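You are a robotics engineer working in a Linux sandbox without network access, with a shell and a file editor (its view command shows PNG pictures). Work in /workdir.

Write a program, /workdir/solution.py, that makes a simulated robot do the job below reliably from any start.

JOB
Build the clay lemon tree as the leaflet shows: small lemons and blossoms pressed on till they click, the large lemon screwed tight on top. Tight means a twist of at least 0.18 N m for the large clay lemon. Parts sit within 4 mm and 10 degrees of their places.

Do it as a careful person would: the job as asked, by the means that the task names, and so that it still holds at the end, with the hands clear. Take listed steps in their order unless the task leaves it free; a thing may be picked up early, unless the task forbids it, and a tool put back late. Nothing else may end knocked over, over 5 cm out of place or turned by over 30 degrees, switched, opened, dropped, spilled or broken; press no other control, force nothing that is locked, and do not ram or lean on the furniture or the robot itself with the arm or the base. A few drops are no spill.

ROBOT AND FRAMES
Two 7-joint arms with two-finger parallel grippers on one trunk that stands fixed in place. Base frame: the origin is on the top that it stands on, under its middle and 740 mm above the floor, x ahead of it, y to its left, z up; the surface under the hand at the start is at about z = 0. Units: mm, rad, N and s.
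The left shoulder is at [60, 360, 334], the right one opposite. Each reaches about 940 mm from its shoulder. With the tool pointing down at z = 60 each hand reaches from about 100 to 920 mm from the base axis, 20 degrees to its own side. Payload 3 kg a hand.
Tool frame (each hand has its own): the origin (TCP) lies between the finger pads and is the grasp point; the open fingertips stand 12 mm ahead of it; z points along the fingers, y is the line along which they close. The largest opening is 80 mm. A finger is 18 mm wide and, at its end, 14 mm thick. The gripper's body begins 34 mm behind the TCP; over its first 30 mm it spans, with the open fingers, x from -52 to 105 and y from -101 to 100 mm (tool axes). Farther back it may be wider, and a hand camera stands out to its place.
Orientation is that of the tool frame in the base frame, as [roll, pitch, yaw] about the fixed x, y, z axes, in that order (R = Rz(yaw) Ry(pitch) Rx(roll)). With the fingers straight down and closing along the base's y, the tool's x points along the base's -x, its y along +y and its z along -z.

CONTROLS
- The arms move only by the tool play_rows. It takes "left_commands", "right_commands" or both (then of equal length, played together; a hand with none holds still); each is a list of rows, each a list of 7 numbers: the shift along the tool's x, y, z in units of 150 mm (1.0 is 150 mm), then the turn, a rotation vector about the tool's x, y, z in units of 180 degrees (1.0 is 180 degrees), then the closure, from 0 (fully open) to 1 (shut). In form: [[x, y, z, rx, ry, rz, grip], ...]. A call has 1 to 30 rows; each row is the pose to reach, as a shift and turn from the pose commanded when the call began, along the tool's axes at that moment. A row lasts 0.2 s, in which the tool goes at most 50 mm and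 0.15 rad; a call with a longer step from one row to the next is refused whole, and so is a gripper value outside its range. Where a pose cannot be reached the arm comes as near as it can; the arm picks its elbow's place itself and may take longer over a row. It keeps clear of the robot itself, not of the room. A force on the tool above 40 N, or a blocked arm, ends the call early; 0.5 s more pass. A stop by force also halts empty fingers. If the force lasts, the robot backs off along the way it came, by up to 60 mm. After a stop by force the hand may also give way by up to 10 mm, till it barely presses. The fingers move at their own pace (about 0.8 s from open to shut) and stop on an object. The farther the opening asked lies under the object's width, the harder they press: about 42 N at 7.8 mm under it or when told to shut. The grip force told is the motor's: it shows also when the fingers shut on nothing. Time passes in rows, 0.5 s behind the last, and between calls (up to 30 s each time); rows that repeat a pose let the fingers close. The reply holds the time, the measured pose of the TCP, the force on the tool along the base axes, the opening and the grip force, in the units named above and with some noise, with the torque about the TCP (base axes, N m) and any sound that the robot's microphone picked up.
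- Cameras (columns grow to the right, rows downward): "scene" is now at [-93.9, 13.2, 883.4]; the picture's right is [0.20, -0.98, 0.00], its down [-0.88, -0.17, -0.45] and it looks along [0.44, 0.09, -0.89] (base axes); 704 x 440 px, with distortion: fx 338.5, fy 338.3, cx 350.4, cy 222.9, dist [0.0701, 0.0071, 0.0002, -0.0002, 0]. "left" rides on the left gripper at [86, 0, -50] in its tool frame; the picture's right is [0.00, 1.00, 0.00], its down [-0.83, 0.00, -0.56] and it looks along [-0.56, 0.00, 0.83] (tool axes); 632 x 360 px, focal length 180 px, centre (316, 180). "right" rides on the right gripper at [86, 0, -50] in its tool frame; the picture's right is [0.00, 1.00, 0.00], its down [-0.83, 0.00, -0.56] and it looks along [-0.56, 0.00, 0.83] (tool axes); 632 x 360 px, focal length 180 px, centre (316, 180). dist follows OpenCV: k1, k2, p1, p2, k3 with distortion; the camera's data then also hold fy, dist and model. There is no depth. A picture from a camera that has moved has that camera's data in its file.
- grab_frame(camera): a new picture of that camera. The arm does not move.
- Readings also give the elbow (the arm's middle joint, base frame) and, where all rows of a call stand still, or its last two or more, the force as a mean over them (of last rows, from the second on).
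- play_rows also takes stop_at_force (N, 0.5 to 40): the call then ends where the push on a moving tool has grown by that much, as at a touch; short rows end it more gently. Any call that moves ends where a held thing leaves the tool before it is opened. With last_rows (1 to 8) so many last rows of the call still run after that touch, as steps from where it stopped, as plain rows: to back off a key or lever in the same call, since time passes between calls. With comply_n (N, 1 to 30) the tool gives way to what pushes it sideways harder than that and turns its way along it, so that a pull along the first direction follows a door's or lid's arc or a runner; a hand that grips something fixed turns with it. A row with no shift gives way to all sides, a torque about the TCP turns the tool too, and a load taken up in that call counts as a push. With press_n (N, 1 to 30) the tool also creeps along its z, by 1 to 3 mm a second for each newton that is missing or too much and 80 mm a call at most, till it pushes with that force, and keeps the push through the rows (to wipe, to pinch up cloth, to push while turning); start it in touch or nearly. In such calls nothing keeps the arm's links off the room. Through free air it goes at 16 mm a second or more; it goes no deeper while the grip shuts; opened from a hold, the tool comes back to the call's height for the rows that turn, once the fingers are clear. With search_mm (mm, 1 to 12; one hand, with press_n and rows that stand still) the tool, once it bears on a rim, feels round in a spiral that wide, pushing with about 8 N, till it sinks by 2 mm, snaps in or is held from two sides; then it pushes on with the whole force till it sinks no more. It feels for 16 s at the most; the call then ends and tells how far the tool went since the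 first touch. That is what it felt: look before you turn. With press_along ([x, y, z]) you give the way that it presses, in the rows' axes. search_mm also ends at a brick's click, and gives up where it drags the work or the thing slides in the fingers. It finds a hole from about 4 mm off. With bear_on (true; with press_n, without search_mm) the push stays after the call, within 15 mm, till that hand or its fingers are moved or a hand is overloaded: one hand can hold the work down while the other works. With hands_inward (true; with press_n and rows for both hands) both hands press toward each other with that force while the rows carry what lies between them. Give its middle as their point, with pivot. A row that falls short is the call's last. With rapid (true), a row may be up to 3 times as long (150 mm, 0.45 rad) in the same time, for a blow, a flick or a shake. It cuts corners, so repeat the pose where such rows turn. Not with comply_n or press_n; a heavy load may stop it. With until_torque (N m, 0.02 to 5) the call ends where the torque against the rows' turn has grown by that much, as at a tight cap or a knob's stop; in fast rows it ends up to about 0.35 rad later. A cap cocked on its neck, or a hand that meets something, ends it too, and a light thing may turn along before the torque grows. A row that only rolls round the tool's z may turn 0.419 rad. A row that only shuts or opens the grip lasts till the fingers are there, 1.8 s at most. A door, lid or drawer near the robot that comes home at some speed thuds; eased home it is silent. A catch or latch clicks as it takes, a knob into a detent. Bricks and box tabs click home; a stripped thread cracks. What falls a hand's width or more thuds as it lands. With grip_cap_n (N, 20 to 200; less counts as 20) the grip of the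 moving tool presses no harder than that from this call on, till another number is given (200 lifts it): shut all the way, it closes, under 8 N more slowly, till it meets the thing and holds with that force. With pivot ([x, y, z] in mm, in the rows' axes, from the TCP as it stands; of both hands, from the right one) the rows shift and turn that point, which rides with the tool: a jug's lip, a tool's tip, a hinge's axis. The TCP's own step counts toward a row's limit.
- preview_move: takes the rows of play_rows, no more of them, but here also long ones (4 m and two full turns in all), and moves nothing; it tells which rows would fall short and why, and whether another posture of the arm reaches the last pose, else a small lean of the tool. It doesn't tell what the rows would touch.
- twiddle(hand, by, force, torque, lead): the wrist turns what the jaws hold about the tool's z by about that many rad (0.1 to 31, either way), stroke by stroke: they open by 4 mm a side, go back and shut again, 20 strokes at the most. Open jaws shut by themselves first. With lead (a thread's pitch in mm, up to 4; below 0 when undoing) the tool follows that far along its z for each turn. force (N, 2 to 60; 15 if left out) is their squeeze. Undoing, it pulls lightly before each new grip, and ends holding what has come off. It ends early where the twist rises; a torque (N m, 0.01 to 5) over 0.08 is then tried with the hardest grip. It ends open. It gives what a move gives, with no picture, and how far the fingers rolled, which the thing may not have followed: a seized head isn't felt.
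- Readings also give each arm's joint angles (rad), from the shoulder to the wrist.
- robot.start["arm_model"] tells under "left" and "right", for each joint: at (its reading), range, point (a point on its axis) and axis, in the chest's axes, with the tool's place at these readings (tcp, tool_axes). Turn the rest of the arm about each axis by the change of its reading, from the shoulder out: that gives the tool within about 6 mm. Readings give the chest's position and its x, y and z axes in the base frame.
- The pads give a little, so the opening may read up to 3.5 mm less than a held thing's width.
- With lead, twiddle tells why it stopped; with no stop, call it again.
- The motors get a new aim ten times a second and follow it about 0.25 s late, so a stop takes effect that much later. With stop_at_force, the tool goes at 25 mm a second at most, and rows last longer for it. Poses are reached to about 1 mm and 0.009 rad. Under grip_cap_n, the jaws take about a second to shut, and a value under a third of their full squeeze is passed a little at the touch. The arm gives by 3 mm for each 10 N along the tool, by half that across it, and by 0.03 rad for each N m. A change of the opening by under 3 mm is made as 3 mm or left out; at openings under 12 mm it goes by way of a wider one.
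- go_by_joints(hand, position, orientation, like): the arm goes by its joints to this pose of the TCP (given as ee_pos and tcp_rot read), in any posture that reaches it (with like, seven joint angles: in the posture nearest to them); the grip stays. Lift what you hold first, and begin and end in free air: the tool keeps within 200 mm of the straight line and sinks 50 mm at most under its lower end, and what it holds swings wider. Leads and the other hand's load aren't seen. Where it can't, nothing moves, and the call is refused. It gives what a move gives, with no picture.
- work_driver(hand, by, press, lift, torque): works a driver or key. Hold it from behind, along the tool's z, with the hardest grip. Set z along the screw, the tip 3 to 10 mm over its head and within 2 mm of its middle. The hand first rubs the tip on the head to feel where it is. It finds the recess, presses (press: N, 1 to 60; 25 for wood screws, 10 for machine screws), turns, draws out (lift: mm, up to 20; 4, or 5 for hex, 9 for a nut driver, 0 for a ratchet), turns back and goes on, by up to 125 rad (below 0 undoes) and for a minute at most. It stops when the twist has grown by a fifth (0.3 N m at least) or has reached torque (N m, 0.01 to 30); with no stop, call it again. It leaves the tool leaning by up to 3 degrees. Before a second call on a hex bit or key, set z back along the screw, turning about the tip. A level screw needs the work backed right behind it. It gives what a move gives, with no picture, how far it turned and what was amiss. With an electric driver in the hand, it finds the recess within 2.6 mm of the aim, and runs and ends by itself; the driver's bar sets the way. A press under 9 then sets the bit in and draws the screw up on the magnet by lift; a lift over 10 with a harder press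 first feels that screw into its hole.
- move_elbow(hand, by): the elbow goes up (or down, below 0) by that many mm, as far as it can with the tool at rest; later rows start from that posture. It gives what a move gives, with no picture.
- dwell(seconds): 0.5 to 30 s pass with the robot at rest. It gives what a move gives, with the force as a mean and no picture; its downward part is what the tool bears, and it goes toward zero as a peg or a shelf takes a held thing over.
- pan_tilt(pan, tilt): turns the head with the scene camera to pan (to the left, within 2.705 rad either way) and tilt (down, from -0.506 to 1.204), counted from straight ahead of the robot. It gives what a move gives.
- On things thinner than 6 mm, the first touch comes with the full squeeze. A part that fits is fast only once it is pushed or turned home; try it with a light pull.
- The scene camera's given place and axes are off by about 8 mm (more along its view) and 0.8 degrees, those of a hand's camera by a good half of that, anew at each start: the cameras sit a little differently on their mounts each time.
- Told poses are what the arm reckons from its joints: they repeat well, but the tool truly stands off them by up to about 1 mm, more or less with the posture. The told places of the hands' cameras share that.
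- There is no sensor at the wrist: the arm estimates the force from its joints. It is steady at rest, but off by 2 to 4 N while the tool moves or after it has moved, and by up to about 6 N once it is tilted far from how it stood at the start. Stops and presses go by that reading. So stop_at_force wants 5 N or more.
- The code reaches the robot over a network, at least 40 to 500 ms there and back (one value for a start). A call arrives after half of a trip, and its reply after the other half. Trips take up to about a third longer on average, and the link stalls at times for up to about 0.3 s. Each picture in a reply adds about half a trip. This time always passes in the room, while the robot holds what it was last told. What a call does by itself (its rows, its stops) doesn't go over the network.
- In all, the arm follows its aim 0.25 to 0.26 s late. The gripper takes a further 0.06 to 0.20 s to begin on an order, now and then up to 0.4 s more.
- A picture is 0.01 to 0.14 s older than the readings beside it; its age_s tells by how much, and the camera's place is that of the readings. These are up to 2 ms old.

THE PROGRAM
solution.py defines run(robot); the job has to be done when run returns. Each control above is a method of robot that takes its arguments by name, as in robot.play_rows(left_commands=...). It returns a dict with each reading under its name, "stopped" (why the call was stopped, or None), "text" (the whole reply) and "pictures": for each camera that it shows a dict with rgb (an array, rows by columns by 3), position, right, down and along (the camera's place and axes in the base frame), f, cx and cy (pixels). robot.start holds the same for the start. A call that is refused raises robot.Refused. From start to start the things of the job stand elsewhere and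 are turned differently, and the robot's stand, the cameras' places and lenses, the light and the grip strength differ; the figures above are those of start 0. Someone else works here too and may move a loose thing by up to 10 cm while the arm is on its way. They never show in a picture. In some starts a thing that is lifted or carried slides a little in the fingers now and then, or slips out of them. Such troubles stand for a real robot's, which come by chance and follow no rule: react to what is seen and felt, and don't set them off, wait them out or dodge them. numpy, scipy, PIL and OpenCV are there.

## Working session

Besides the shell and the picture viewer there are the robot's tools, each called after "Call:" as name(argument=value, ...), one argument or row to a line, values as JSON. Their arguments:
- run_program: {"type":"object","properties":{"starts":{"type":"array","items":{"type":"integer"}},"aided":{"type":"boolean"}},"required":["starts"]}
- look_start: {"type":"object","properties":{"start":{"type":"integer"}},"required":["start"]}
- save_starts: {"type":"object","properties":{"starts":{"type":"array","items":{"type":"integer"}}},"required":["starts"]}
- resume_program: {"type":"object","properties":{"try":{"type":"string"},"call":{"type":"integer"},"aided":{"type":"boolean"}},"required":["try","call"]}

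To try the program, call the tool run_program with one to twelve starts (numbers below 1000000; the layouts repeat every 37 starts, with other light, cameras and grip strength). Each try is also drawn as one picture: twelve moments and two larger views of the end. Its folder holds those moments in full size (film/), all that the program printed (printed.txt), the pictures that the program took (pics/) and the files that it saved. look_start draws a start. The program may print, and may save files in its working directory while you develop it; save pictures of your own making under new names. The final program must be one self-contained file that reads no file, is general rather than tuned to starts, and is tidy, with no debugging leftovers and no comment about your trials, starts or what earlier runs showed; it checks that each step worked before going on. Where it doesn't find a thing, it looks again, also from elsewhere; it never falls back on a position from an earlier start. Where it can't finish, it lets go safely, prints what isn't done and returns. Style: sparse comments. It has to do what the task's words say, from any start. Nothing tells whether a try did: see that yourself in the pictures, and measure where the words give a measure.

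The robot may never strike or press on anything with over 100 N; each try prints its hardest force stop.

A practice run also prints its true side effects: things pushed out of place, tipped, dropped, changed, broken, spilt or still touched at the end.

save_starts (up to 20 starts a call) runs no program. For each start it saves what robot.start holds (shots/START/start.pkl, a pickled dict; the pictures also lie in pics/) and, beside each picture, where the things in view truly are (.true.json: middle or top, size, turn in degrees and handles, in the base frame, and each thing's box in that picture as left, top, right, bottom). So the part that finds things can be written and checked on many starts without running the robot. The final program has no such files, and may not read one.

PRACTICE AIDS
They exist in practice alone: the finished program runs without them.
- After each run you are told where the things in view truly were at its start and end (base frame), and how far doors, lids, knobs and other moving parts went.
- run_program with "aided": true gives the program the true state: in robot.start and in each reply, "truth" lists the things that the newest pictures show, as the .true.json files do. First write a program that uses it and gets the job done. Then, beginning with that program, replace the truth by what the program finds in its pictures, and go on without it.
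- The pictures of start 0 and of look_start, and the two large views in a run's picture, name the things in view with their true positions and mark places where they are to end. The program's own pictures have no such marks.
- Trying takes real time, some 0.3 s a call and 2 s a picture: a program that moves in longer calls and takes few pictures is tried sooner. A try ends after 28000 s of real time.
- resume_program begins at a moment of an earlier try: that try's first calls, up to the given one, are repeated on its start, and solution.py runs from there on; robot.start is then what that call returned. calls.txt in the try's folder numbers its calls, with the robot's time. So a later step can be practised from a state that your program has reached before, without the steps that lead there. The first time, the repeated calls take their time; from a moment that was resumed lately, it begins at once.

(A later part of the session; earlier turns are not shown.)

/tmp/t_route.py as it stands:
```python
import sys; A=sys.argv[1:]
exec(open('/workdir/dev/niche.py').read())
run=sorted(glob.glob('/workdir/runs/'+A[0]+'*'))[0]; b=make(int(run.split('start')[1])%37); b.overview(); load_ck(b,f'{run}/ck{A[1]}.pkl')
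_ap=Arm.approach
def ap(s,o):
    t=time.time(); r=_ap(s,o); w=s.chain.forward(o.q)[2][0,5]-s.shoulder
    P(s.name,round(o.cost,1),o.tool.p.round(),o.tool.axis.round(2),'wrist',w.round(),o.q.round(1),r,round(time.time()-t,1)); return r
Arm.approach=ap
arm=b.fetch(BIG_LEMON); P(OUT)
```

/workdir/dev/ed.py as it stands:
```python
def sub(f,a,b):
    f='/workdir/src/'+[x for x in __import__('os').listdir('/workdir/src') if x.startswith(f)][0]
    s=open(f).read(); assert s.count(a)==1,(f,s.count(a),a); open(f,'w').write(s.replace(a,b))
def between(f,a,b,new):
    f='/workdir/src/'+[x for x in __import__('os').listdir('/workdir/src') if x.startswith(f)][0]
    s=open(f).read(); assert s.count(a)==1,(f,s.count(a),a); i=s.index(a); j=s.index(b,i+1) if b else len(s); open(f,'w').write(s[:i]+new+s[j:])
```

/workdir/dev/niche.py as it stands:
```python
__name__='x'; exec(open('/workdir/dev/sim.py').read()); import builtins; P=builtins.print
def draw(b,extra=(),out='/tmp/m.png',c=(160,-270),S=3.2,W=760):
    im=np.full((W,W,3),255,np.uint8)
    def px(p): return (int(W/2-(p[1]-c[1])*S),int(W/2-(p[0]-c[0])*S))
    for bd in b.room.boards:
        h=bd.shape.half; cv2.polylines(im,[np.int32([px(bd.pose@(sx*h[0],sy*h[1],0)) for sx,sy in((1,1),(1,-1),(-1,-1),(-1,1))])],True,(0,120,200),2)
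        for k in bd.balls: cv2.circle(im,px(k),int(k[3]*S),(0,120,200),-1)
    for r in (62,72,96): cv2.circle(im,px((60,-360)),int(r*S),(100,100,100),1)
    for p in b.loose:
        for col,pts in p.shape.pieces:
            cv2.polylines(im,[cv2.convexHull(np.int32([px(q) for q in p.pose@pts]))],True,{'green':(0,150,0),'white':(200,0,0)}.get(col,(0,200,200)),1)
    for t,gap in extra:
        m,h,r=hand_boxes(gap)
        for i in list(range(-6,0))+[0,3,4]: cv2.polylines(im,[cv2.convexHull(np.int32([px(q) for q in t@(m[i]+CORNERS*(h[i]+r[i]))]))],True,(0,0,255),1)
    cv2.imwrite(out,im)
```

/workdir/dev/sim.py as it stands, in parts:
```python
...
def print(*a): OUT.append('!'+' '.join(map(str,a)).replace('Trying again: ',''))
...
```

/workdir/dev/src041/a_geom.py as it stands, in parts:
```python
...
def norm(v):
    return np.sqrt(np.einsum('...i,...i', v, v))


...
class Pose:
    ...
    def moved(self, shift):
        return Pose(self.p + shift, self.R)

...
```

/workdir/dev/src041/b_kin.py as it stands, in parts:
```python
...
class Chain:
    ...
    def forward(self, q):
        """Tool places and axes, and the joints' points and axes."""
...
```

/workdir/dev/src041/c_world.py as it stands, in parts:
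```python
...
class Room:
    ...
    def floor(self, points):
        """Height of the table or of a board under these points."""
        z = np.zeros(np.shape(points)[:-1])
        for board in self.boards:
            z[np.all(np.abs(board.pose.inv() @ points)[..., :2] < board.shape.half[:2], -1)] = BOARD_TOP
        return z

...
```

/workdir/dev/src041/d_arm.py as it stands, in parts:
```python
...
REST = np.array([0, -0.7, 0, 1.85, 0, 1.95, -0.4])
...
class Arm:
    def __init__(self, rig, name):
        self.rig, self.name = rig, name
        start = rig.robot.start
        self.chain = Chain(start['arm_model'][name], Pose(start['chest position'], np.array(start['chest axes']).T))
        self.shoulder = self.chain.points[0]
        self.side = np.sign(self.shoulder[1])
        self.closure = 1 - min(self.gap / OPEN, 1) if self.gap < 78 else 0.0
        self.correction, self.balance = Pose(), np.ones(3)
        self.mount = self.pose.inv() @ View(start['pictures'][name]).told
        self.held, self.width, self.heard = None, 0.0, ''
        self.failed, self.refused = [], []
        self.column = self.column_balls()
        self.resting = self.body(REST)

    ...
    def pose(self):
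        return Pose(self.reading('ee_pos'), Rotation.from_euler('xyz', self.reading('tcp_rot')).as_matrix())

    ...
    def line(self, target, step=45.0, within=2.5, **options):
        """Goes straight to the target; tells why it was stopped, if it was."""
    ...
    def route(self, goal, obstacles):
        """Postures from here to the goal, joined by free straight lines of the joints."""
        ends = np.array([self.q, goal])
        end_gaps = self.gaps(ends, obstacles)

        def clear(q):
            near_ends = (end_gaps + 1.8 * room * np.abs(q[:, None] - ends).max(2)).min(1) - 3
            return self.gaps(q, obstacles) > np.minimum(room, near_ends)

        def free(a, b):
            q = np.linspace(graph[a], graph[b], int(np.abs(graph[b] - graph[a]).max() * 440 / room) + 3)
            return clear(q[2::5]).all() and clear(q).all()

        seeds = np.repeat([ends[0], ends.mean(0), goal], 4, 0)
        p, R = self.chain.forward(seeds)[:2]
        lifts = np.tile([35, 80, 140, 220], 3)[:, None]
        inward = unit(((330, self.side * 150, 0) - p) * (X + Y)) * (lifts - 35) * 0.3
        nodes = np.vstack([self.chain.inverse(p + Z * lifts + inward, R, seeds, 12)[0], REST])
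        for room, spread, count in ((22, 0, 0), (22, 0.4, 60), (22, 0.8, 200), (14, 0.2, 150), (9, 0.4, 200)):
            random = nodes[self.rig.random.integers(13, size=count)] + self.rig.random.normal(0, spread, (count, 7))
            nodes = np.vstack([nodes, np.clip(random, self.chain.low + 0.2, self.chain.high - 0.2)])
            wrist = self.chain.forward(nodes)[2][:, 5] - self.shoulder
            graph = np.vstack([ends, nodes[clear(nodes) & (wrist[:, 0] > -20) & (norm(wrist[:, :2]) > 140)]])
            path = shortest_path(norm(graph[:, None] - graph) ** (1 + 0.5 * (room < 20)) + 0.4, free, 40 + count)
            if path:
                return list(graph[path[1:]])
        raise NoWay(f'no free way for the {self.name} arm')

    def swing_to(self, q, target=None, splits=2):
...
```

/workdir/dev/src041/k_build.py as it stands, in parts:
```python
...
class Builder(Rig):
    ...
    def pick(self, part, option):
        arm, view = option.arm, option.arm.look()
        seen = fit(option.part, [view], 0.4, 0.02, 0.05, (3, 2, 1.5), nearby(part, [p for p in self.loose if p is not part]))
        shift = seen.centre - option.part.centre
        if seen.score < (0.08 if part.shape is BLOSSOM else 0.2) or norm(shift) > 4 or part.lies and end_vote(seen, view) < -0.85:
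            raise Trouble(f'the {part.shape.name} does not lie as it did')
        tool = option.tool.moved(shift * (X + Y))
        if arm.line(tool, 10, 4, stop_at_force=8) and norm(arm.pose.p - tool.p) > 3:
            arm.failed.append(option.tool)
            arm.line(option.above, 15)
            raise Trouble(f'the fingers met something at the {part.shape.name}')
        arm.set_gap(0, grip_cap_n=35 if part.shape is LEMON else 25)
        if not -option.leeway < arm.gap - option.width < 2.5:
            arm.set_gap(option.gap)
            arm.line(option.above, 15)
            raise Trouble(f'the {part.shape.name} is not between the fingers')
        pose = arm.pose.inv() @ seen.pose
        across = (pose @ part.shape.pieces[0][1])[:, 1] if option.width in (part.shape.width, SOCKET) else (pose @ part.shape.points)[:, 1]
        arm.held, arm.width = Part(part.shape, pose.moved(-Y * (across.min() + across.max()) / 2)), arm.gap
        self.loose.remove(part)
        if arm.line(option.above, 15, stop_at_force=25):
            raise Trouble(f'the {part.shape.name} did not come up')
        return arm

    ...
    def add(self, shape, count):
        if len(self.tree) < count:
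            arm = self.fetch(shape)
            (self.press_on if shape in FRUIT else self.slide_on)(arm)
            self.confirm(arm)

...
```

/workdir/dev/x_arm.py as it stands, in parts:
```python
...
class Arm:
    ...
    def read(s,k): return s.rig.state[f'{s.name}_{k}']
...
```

```bash
cd /workdir && python3 - <<'EOF'
exec(open('dev/ed.py').read())
sub('d_arm',"""        seeds = np.repeat([ends[0], ends.mean(0), goal], 4, 0)
""","""        def outreach(q):
            wrist = self.chain.forward(q)[2][:, 5] - self.shoulder
            return np.column_stack([wrist[:, 0], norm(wrist[:, :2])])

        least_outreach = np.minimum((-20, 140), outreach(ends).min(0) - 20)
        seeds = np.repeat([ends[0], ends.mean(0), goal], 4, 0)
""")
sub('d_arm',"""            wrist = self.chain.forward(nodes)[2][:, 5] - self.shoulder
            graph = np.vstack([ends, nodes[clear(nodes) & (wrist[:, 0] > -20) & (norm(wrist[:, :2]) > 140)]])
""","""            graph = np.vstack([ends, nodes[clear(nodes) & np.all(outreach(nodes) > least_outreach, 1)]])
""")
sub('k_build',"""        tool = option.tool
        lowest = ((tool @ held.pose) @ held.shape.points)[:, 2].min() - self.room.floor(option.part.centre)
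        arm.line(tool.moved(-Z * (lowest + 0.5)), 5, stop_at_force=6)
""","""        lowest = ((option.tool @ held.pose) @ held.shape.points)[:, 2].min() - self.room.floor(option.part.centre)
        tool = option.tool.moved(-Z * (lowest + 0.5))
        for force in (6, 7, 8):
            if arm.pose.p[2] > tool.p[2] + 5:
                arm.line(tool, 5, stop_at_force=force)
""")
EOF
timeout 500 python3 /tmp/t_route.py 041_start102 18 2>&1 | grep -v FAKE | tail -30
```

```text
left 4.7 [-70. 175.  63.] [ 0.82 -0.   -0.57] wrist [-249. -189.  -81.] [ 1.8  0.3  0.7  2.7 -0.7  1.2  0. ] False 3.6
left 6.4 [-88. 175. 110.] [ 0.82 -0.   -0.57] wrist [-267. -185.  -34.] [ 1.4  0.3  1.1  2.7 -0.7  1.4  0. ] False 3.5
right 7.9 [ 96. 176. 175.] [-0.82  0.   -0.57] wrist [166. 482.  16.] [ 1.3  0.4 -0.1  2.   1.   1.3  0.7] True 0.0
left 9.4 [-113.  175.  175.] [ 0.82 -0.   -0.57] wrist [-293. -162.   29.] [ 2.4 -0.   0.3  2.7 -0.4  1.4 -0.3] False 3.6
right 11.0 [124. 174. 151.] [-0.42  0.   -0.91] wrist [117. 455.  21.] [ 0.7  0.4  0.7  2.2  0.3  0.8 -2. ] True 0.0
right 6.8 [ 96. 176. 175.] [-0.82  0.   -0.57] wrist [166. 482.  16.] [ 1.3  0.4 -0.1  2.   1.   1.3  0.7] True 0.1
right 10.0 [124. 174. 151.] [-0.42  0.   -0.91] wrist [117. 455.  21.] [ 0.7  0.4  0.7  2.2  0.3  0.8 -2. ] True 0.1
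left 13.5 [ -7. 174.  24.] [ 0.79  0.17 -0.59] wrist [-226. -145. -110.] [ 0.9 -1.1  2.   2.8  0.7  1.2 -1.3] False 3.0
left 15.0 [ -7. 173.  21.] [ 0.32  0.25 -0.91] wrist [-166. -156.  -63.] [ 1.  -1.4  1.8  3.   1.4  1.5  1.9] True 1.5
left 2.6 [314. 256.  30.] [-0.62  0.48 -0.63] wrist [ 338. -171.  -56.] [ 0.3  0.3  0.2  2.5 -0.2  1.2 -0.1] True 1.8
left 1.3 [345. 240.  95.] [-0.37  0.21 -0.91] wrist [ 290. -127.  -14.] [ 0.3  0.   0.1  2.7 -0.1  0.8 -0. ] True 0.0
right 2.6 [314. 257. 103.] [ 0.  0. -1.] wrist [221. 536. -24.] [ 1.2  0.7 -0.   1.7  0.   0.7 -1.4] True 0.1
right 7.0 [315. 256.  35.] [ 0.27  0.09 -0.96] wrist [197. 514. -59.] [ 1.2  0.6 -0.   1.9 -0.4  0.5  0.8] True 0.0
['[ll96L156c15>90]', 'll90R75c7']
```

```bash
cd /workdir && python3 - <<'EOF'
exec(open('dev/ed.py').read())
sub('d_arm',"self.failed, self.refused = [], []","self.failed, self.refused, self.trail = [], [], []")
sub('d_arm',"seeds, 12)[0], REST])","seeds, 12)[0], REST, *self.trail[-12:]])")
sub('d_arm',"""            if path:
                return list(graph[path[1:]])
""","""            if path:
                self.trail.extend(graph[path[:-1]])
                return list(graph[path[1:]])
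""")
EOF
sed -i 's/^_ap=Arm.approach/b.random=np.random.default_rng(int(A[2]) if len(A)>2 else 1)\n_ap=Arm.approach/' /tmp/t_route.py; nproc
for s in 1 2 3 4; do (timeout 550 python3 /tmp/t_route.py 041_start102 18 $s 2>&1 | grep -v FAKE > /tmp/r$s.txt) & done; wait; for s in 1 2 3 4; do echo $s $(grep -c False /tmp/r$s.txt) $(grep -c True /tmp/r$s.txt) $(tail -1 /tmp/r$s.txt); done
```

```text
2
1 4 9 ['[ll96L156c15>90]', 'll90R75c7']
2 2 9 ['[ll96L143c13>90]', 'll90R60c3']
3 5 9 ['[ll96L143c13>90]', 'll90R-60c5']
4 4 9 ['[ll96L143c13>90]', 'll90L-45c10']
```

```bash
cd /workdir; (timeout 560 python3 dev/sim.py 0 2 10 2>&1 | grep -v FAKE > /tmp/s1.txt) & (cd /workdir; timeout 560 python3 dev/sim.py 19 32 28 2>&1 | grep -v FAKE > /tmp/s2.txt); wait; cat /tmp/s1.txt /tmp/s2.txt
```

```text
0 ok 210s 459c [b69R65c22>12] [ll88R-60c6>90] [sl91L-106c14>90] sl81R-60c10 [sl90L-90c9>90] sl90R60c13
2 ok 133s 452c [sl83R-75c8>90] [sl84L-75c9>90] sl83R-60c10 sl87L75c9 [sl95L-130c22>90] [ll97R-121c8>90]
10 ok 144s 477c [b0L60c11>0] lt1L45c9 sl101L75c9 [sl92L-90c8>90] sl90R60c13 [st1R-30c9>15] [ll99R-124c20>90] ll90R-75c9
19 ok 90s 419c lt0R0c10 [sl84L-60c9>90] [b0R0c3>0]
32 ok 387s 444c [sl99R-101c15>90] [b175L150c23>100] lt94R-45c10 [sl85R85c13>90] sl88R90c10 st1L0c9 [ll99R-120c3>90] ll90R-75c9
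```

```bash
cd /workdir && cat src/*.py > /tmp/final.py && python3 -m pyflakes /tmp/final.py; python3 - <<'EOF'
import ast,re,collections
s=open('/tmp/final.py').read(); t=ast.parse(s)
names=set()
for n in ast.walk(t):
    if isinstance(n,(ast.FunctionDef,ast.ClassDef)): names.add(n.name)
    if isinstance(n,ast.Name) and isinstance(n.ctx,ast.Store): names.add(n.id)
    if isinstance(n,ast.Attribute) and isinstance(n.ctx,ast.Store): names.add(n.attr)
    if isinstance(n,ast.arg): names.add(n.arg)
    if isinstance(n,ast.alias): names.add(n.asname or n.name)
loads=collections.Counter([n.id for n in ast.walk(t) if isinstance(n,ast.Name) and isinstance(n.ctx,ast.Load)]+[n.attr for n in ast.walk(t) if isinstance(n,ast.Attribute) and isinstance(n.ctx,ast.Load)])
print('unused',sorted(n for n in names if not loads[n]))
for f in ast.walk(t):
    if isinstance(f,ast.FunctionDef):
        L={n.id for n in ast.walk(f) if isinstance(n,ast.Name) and isinstance(n.ctx,ast.Load)}
        S={n.id for n in ast.walk(f) if isinstance(n,ast.Name) and isinstance(n.ctx,ast.Store)}|{a.arg for a in f.args.args}
        u=S-L-{'_','self'}
        if u: print(f.name,u)
print('lines',s.count('\n'),'longest',sorted(len(l) for l in s.split('\n'))[-12:], sum(len(l)>140 for l in s.split('\n')), sum(len(l)>120 for l in s.split('\n')))
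print([l for l in s.split('\n') if re.search(r'open\(|pickle|truth|print\(',l)])
EOF
```

```text
unused ['_', '__matmul__', '__post_init__', 'at_height', 'run']
link_gaps {'p', 'R'}
lines 1988 longest [143, 145, 145, 145, 147, 148, 149, 151, 155, 156, 161, 164] 17 98
["                print(f'Trying again: {trouble}')", '        print(f\'Not seen in place: {", ".join(builder.unseen)}.\' if builder.unseen else \'The lemon tree is built.\')', '        print(f\'Not finished: {trouble}. Still to do: {", ".join(left)}.\')']
python3.13: No module named pyflakes
```

```bash
cd /workdir && grep -l at_height dev/*.py | head; python3 -c "import black" 2>&1; python3 -c "import yapf" 2>&1 | tail -1; awk 'length>128 {print FILENAME":"FNR": "$0}' src/*.py | sed 's/src\///'
```

```text
dev/t_wall.py
Traceback (most recent call last):
  File "<string>", line 1, in <module>
    import black
ModuleNotFoundError: No module named 'black'
ModuleNotFoundError: No module named 'yapf'
c_world.py:37:              (52, 84, -6, 6, -92, -64, 5), (-11, 11, -gap / 2, gap / 2, -36, -28, 1), (-30, 30, -92, 92, -148, -100, 15), (-50, 50, -50, 50, -305, -92, 40)]
c_world.py:78:         leaflet = np.maximum.reduce([(588 - x) * 0.86 + z * 0.51, z - 270, self.leaflet[0] - points[..., 1], points[..., 1] - self.leaflet[1]]) - 3
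c_world.py:100:             return np.concatenate([self.hand_gaps(p[k:k + 100], R[k:k + 100], gap, obstacles, load) for k in range(0, len(p), 100)])
c_world.py:128:     upper = [shoulder + axes[:, 1] * k for k in (-72, -30, 30, 72)] + [shoulder + (bend - shoulder) * k for k in (0.35, 0.6, 0.85)]
c_world.py:130:     fore = [root + (wrist - root) * k - axes[:, 5] * side * out for k, out in ((0.2, 0), (0.42, 8), (0.62, 50), (0.8, 82), (1, 0), (1, 76))]
d_arm.py:72:         likeness = [max(norm(tool.p - t.p) / 15, norm(turn_of(tool.R @ t.R.T)) / 0.35) for t in self.failed if norm(tool.p - t.p) < 15]
d_arm.py:95:         base = [chain_of_balls(foot + (x, 0, 10), foot + (x, 0, 135), radius, 21) for x, radius in ((0, 99), (-35, 96), (-70, 96))]
d_arm.py:98:                           balls((-90, 0, 880), 110), *(chain_of_balls((x, 0, 40), (x - 50, 0, 760), 42, 120) for x in (-130, -250))])
d_arm.py:124:         zone, outer = np.vstack([self.column, self.other.column, self.other.resting + (0, 0, 0, 6), other_stand]), np.vstack([GUARD, load])
d_arm.py:125:         own = np.minimum(box_gaps(p, R, gap, zone), ball_gaps(p[:, None] + outer[:, :3] @ R.transpose(0, 2, 1), outer[:, 3], zone))
d_arm.py:126:         return np.minimum(np.interp(own, (-100, -6, 0, 1000), (-93, 1, 2, 1002)), self.rig.room.hand_gaps(p, R, gap, obstacles, load))
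d_arm.py:151:             strain += 6 * np.maximum(0.3 - np.abs(q[live, 5] - np.pi), 0) + 4 * np.maximum(0.9 - q[live, 3], 0) + 15 * np.maximum(q[live, 3] - 2.72, 0)
d_arm.py:164:         return [[*(shift * k / count / 150).tolist(), *(spin * k / count / np.pi).tolist(), self.closure] for k in range(1, count + 1)]
d_arm.py:189:         *steep, last = [self.pose.moved(Z * height + unit(away) * slant) for slant in ((6, height / 2, height * 1.5) if norm(away) < 200 else (0,))]
e_calib.py:30:                 rays.append([(*(found[k][0][n] - views[k].centre) / views[k].f, 1) for k, n in ((i, best.queryIdx), (j, best.trainIdx))])
f_shapes.py:10:     z = middle - half_length * np.cos(np.linspace(*np.arccos(np.clip((middle - np.array([low, high])) / half_length, -1, 1)), rings))
f_shapes.py:41:               ('yellow', lathe([(nub * 1.2, height - nub * 1.6), (nub * 0.85, height - nub * 0.6), (nub * 0.4, height)], sides=12)),
f_shapes.py:51:     return Shape(name, pieces, np.vstack([chain_of_balls(Z * 10.5, Z * max(height - 10.5, 10.5), 11, 5), rims]), height / 2, 22, height, (0, 90))
f_shapes.py:56:               ('white', lathe([(socket, neck), (10, top - 1.5), (10, top)])), ('yellow', oval(eye, 3.0, top, top, top + 2.9, 4))]
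f_shapes.py:58:     pieces += [('white', np.vstack([lathe([(lobe, top - 1.5), (lobe, top)], at, 12), lathe([(socket / 2, neck)], unit(at) * socket / 2, 6)]))
f_shapes.py:72:         cover += [chain_of_balls(unit(at) * 16 + Z * 4, at + Z * 4, 4, 8), balls(at + Z * 4, 8.5), balls(at + Z * (top - 3), 3.5)]
f_shapes.py:76:     blade = np.array([(root + (tip - root) * k, side * half * np.sin(np.pi * k ** 0.85) ** 0.85, z) for k in along for side in (-1, 1)])
f_shapes.py:84:     pieces = [('blue', brick((-rim, -rim, skirt), (rim, rim, top))), ('soil', brick((-soil, -soil, top), (soil, soil, top + 0.2))),
f_shapes.py:88:     cover = [chain_of_balls(corner, end, 5, 8) for i, corner in enumerate(corners) for end in (corners[i - 1], corner * (X + Y))]
f_shapes.py:104: BIG_BRANCH = branch_shape('large branch', [('white', a, 74, 2.5, 20) for a in QUARTERS] + [('yellow', a + np.pi / 4, 70, 3.5, 20) for a in QUARTERS],
f_shapes.py:106: SMALL_BRANCH = branch_shape('small branch', [('yellow', a, 46, 3.5, 20) for a in QUARTERS], QUARTERS + np.pi / 4, (11.2, 65, 13, 2.9))
f_shapes.py:110:           board_shape((144.5, 129), [(x, y) for x in (-116.5, -58.5, -0.5, 57.5) for y in (86, 28, -30, -88) if x < -50 or y > 0], 3.0)]
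g_fit.py:26:                                        ramp((usual_g - usual_b) / (usual_g + 12) - tint, 0.04, 0.12) * ramp(np.abs(warm), 0.2, 0.12)),
g_fit.py:60:             found.append((local[ring[k]] * (1 - part) + local[ring[k + 1]] * part, unit(sides[k, ::-1] * (1, -1)), np.full(len(k), index)))
g_fit.py:99:     It is expected within about that shift (mm, by axis), tilt (rad, or sideways and up) and spin; edges are sought within the reach (mm).
h_plan.py:122:     return [(LEAN_TOLL[part.shape] * abs(lean) + 0.2 * (lean < 0) + cost, lean, deg(spin), 0.0) for lean in LEANS for cost, spin in spins]
h_plan.py:132:         turns += [((6.0 if skew % 30 else 3.0) + awkward * np.sin(deg(2 * skew)) ** 2, 0.0, skew) for skew in range(-75, 91, 15) if skew]
h_plan.py:133:     return [(cost + rare, lean + deg(off), spin, deg(skew)) for lean in ALL_LEANS for cost, spin, skew in turns for rare, off in ((0, 0), (5, 5), (5, 10))]
h_plan.py:154:         return np.min([np.minimum((rig.room.distance(path) - cover[:, 3]).min(1), ball_gaps(path, cover[:, 3], obstacles)) for path in paths], 0)
h_plan.py:170:         differential_evolution(costs_of, ranges, (gap, flip), maxiter=25, popsize=10, polish=False, updating='deferred', vectorized=True)
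h_plan.py:190:     for (cost, lean, spin, skew), arm in itertools.product(sorted(turns), sorted(arms, key=lambda a: norm(a.shoulder - part.centre))):
h_plan.py:197:             place = best_option(arm, placings(held, goals, pick.width + 10), obstacles + (0, 0, 0, 1), held.balls, spare - pick.cost - 0.5)
h_plan.py:213:             cost = (distance - 150) / 30 + 4 * (lean - 0.2) ** 2 + 2 * (lean < 0) + arm.parked + 0.4 * np.clip(16 - ball_gaps(line, np.zeros(14), sights)[0], 0, 20)
i_find.py:30:                 mask = cv2.morphologyEx(np.uint8(colour_map(view, colour) > 0.4), cv2.MORPH_CLOSE, disc(3 if colour == 'pale' else 1))
i_find.py:71:             cv2.fillConvexPoly(canvas, cv2.convexHull(np.int32((spun(points, yaw)[:, 1::-1] / CELL + half) * 8)), index, shift=3)
i_find.py:76:             score = score + cv2.filter2D(np.float32(layer), -1, 1.5 * wanted - 0.5 * cv2.dilate(wanted, disc(3)), borderType=cv2.BORDER_CONSTANT)
i_find.py:83:     pose = best_match(views, POT, {'blue': POT_TOP}, deg(np.arange(0, 90, 5)), GRID[..., 0] > 100, 0.4 if len(others) > 1 else 0.7)
i_find.py:111:     skin = np.median(sample(view.smooth, view.project(part.pose @ lathe([(8, shape.waist + k) for k in (-10, 0, 10)]))[None])[..., 1])
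i_find.py:113:         nub, hole = (pose @ lathe(rings, sides=12) for rings in ([(1.2, shape.height - 2)], [(1.5, 0), (3, 0), (4.5, 0.5), (6, 1)]))
i_find.py:133:     rough = sorted((fit(Part(shape, pose), views[:4], (6, 6, 2), 0.25, 0.5, (7, 4), others) for pose in guesses), key=lambda p: -p.score)
i_find.py:171:             strength = cv2.GaussianBlur(np.max([mosaic(views, colour, floor.min() + z, True, votes) for z in heights], 0), (0, 0), 0.7)
i_find.py:180:     """The known loose parts and the further ones that the views show: where they were last seen, on the table, or on the pot and the tree."""
j_rig.py:79:             views = views or [view for arm in sorted(self.arms, key=lambda a: a.parked) for view in self.sweep(arm, attempt > 0)]
j_rig.py:144:         room = np.minimum(ball_gaps(spots[:, None] + Z * 15, np.zeros(1), self.obstacles(part)), self.room.wall_distance(spots + Z * 60) - 40)
j_rig.py:159:         cost = np.where(flat, self.crowding(spots, part) + norm(spots - part.centre) / 400 + self.random.uniform(0, 0.5, len(spots)), np.inf)
k_build.py:4: STEPS = [LONG_TRUNK, BIG_BRANCH] + [LEMON] * 4 + [BLOSSOM] * 4 + [LONG_TRUNK, SMALL_BRANCH] + [LEMON] * 4 + [SHORT_TRUNK, BIG_LEMON]
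k_build.py:43:         return [Goal(self.room.pot.pose @ Pose(Z * z), Z * (z - ROD_TOP - 25), QUARTERS if shape.pegs else SPINS, (z - self.top) / 200 + 5 * (z > self.top + 75))
k_build.py:81:         if seen.score < (0.08 if part.shape is BLOSSOM else 0.2) or norm(shift) > 4 or part.lies and end_vote(seen, view) < -0.85:
k_build.py:94:         across = (pose @ part.shape.pieces[0][1])[:, 1] if option.width in (part.shape.width, SOCKET) else (pose @ part.shape.points)[:, 1]
k_build.py:168:         """Takes a part of that shape in a grasp that brings it to the tree; rather than use an awkward one, it shifts the part first."""
k_build.py:170:             parts = sorted((p for p in self.loose if p.shape is shape), key=lambda p: p.tilt + (p.score < 0.35) + self.random.uniform(0, 0.3))
k_build.py:178:             neighbours = sorted(nearby(part, [p for p in self.loose if p not in parts]), key=lambda p: norm(p.centre - part.centre))
k_build.py:205:             fits = [fit(replace(whole, pose=whole.pose.turned(Z * spin)), [view], (0.5, 0.5, 0.3), 0.06, 0.04, (6, 4, 2, 1.5), others)
k_build.py:272:                 self.tree.append(Part(shape, Pose(branch.pose @ seat, swing(spin[:, 2], branch.pose.axis) @ spin), seat=(branch, goal.peg)))
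k_build.py:315:         guesses = [part.pose.moved(Z * rise).turned(Z * spin) for rise in rises for spin in deg([0, 24, 48] if part.shape is BLOSSOM else [0])]
k_build.py:340:         self.loose = [other for other in self.loose if other.shape is not part.shape or norm((other.centre - part.centre)[:2]) > 15]
k_build.py:350:             candidates = [Option(0.0, Pose(lemon.pose.p + Z * 35, tool_axes(spin)), -50 * Z, BIG_LEMON.width + 14) for spin in SPINS]
```

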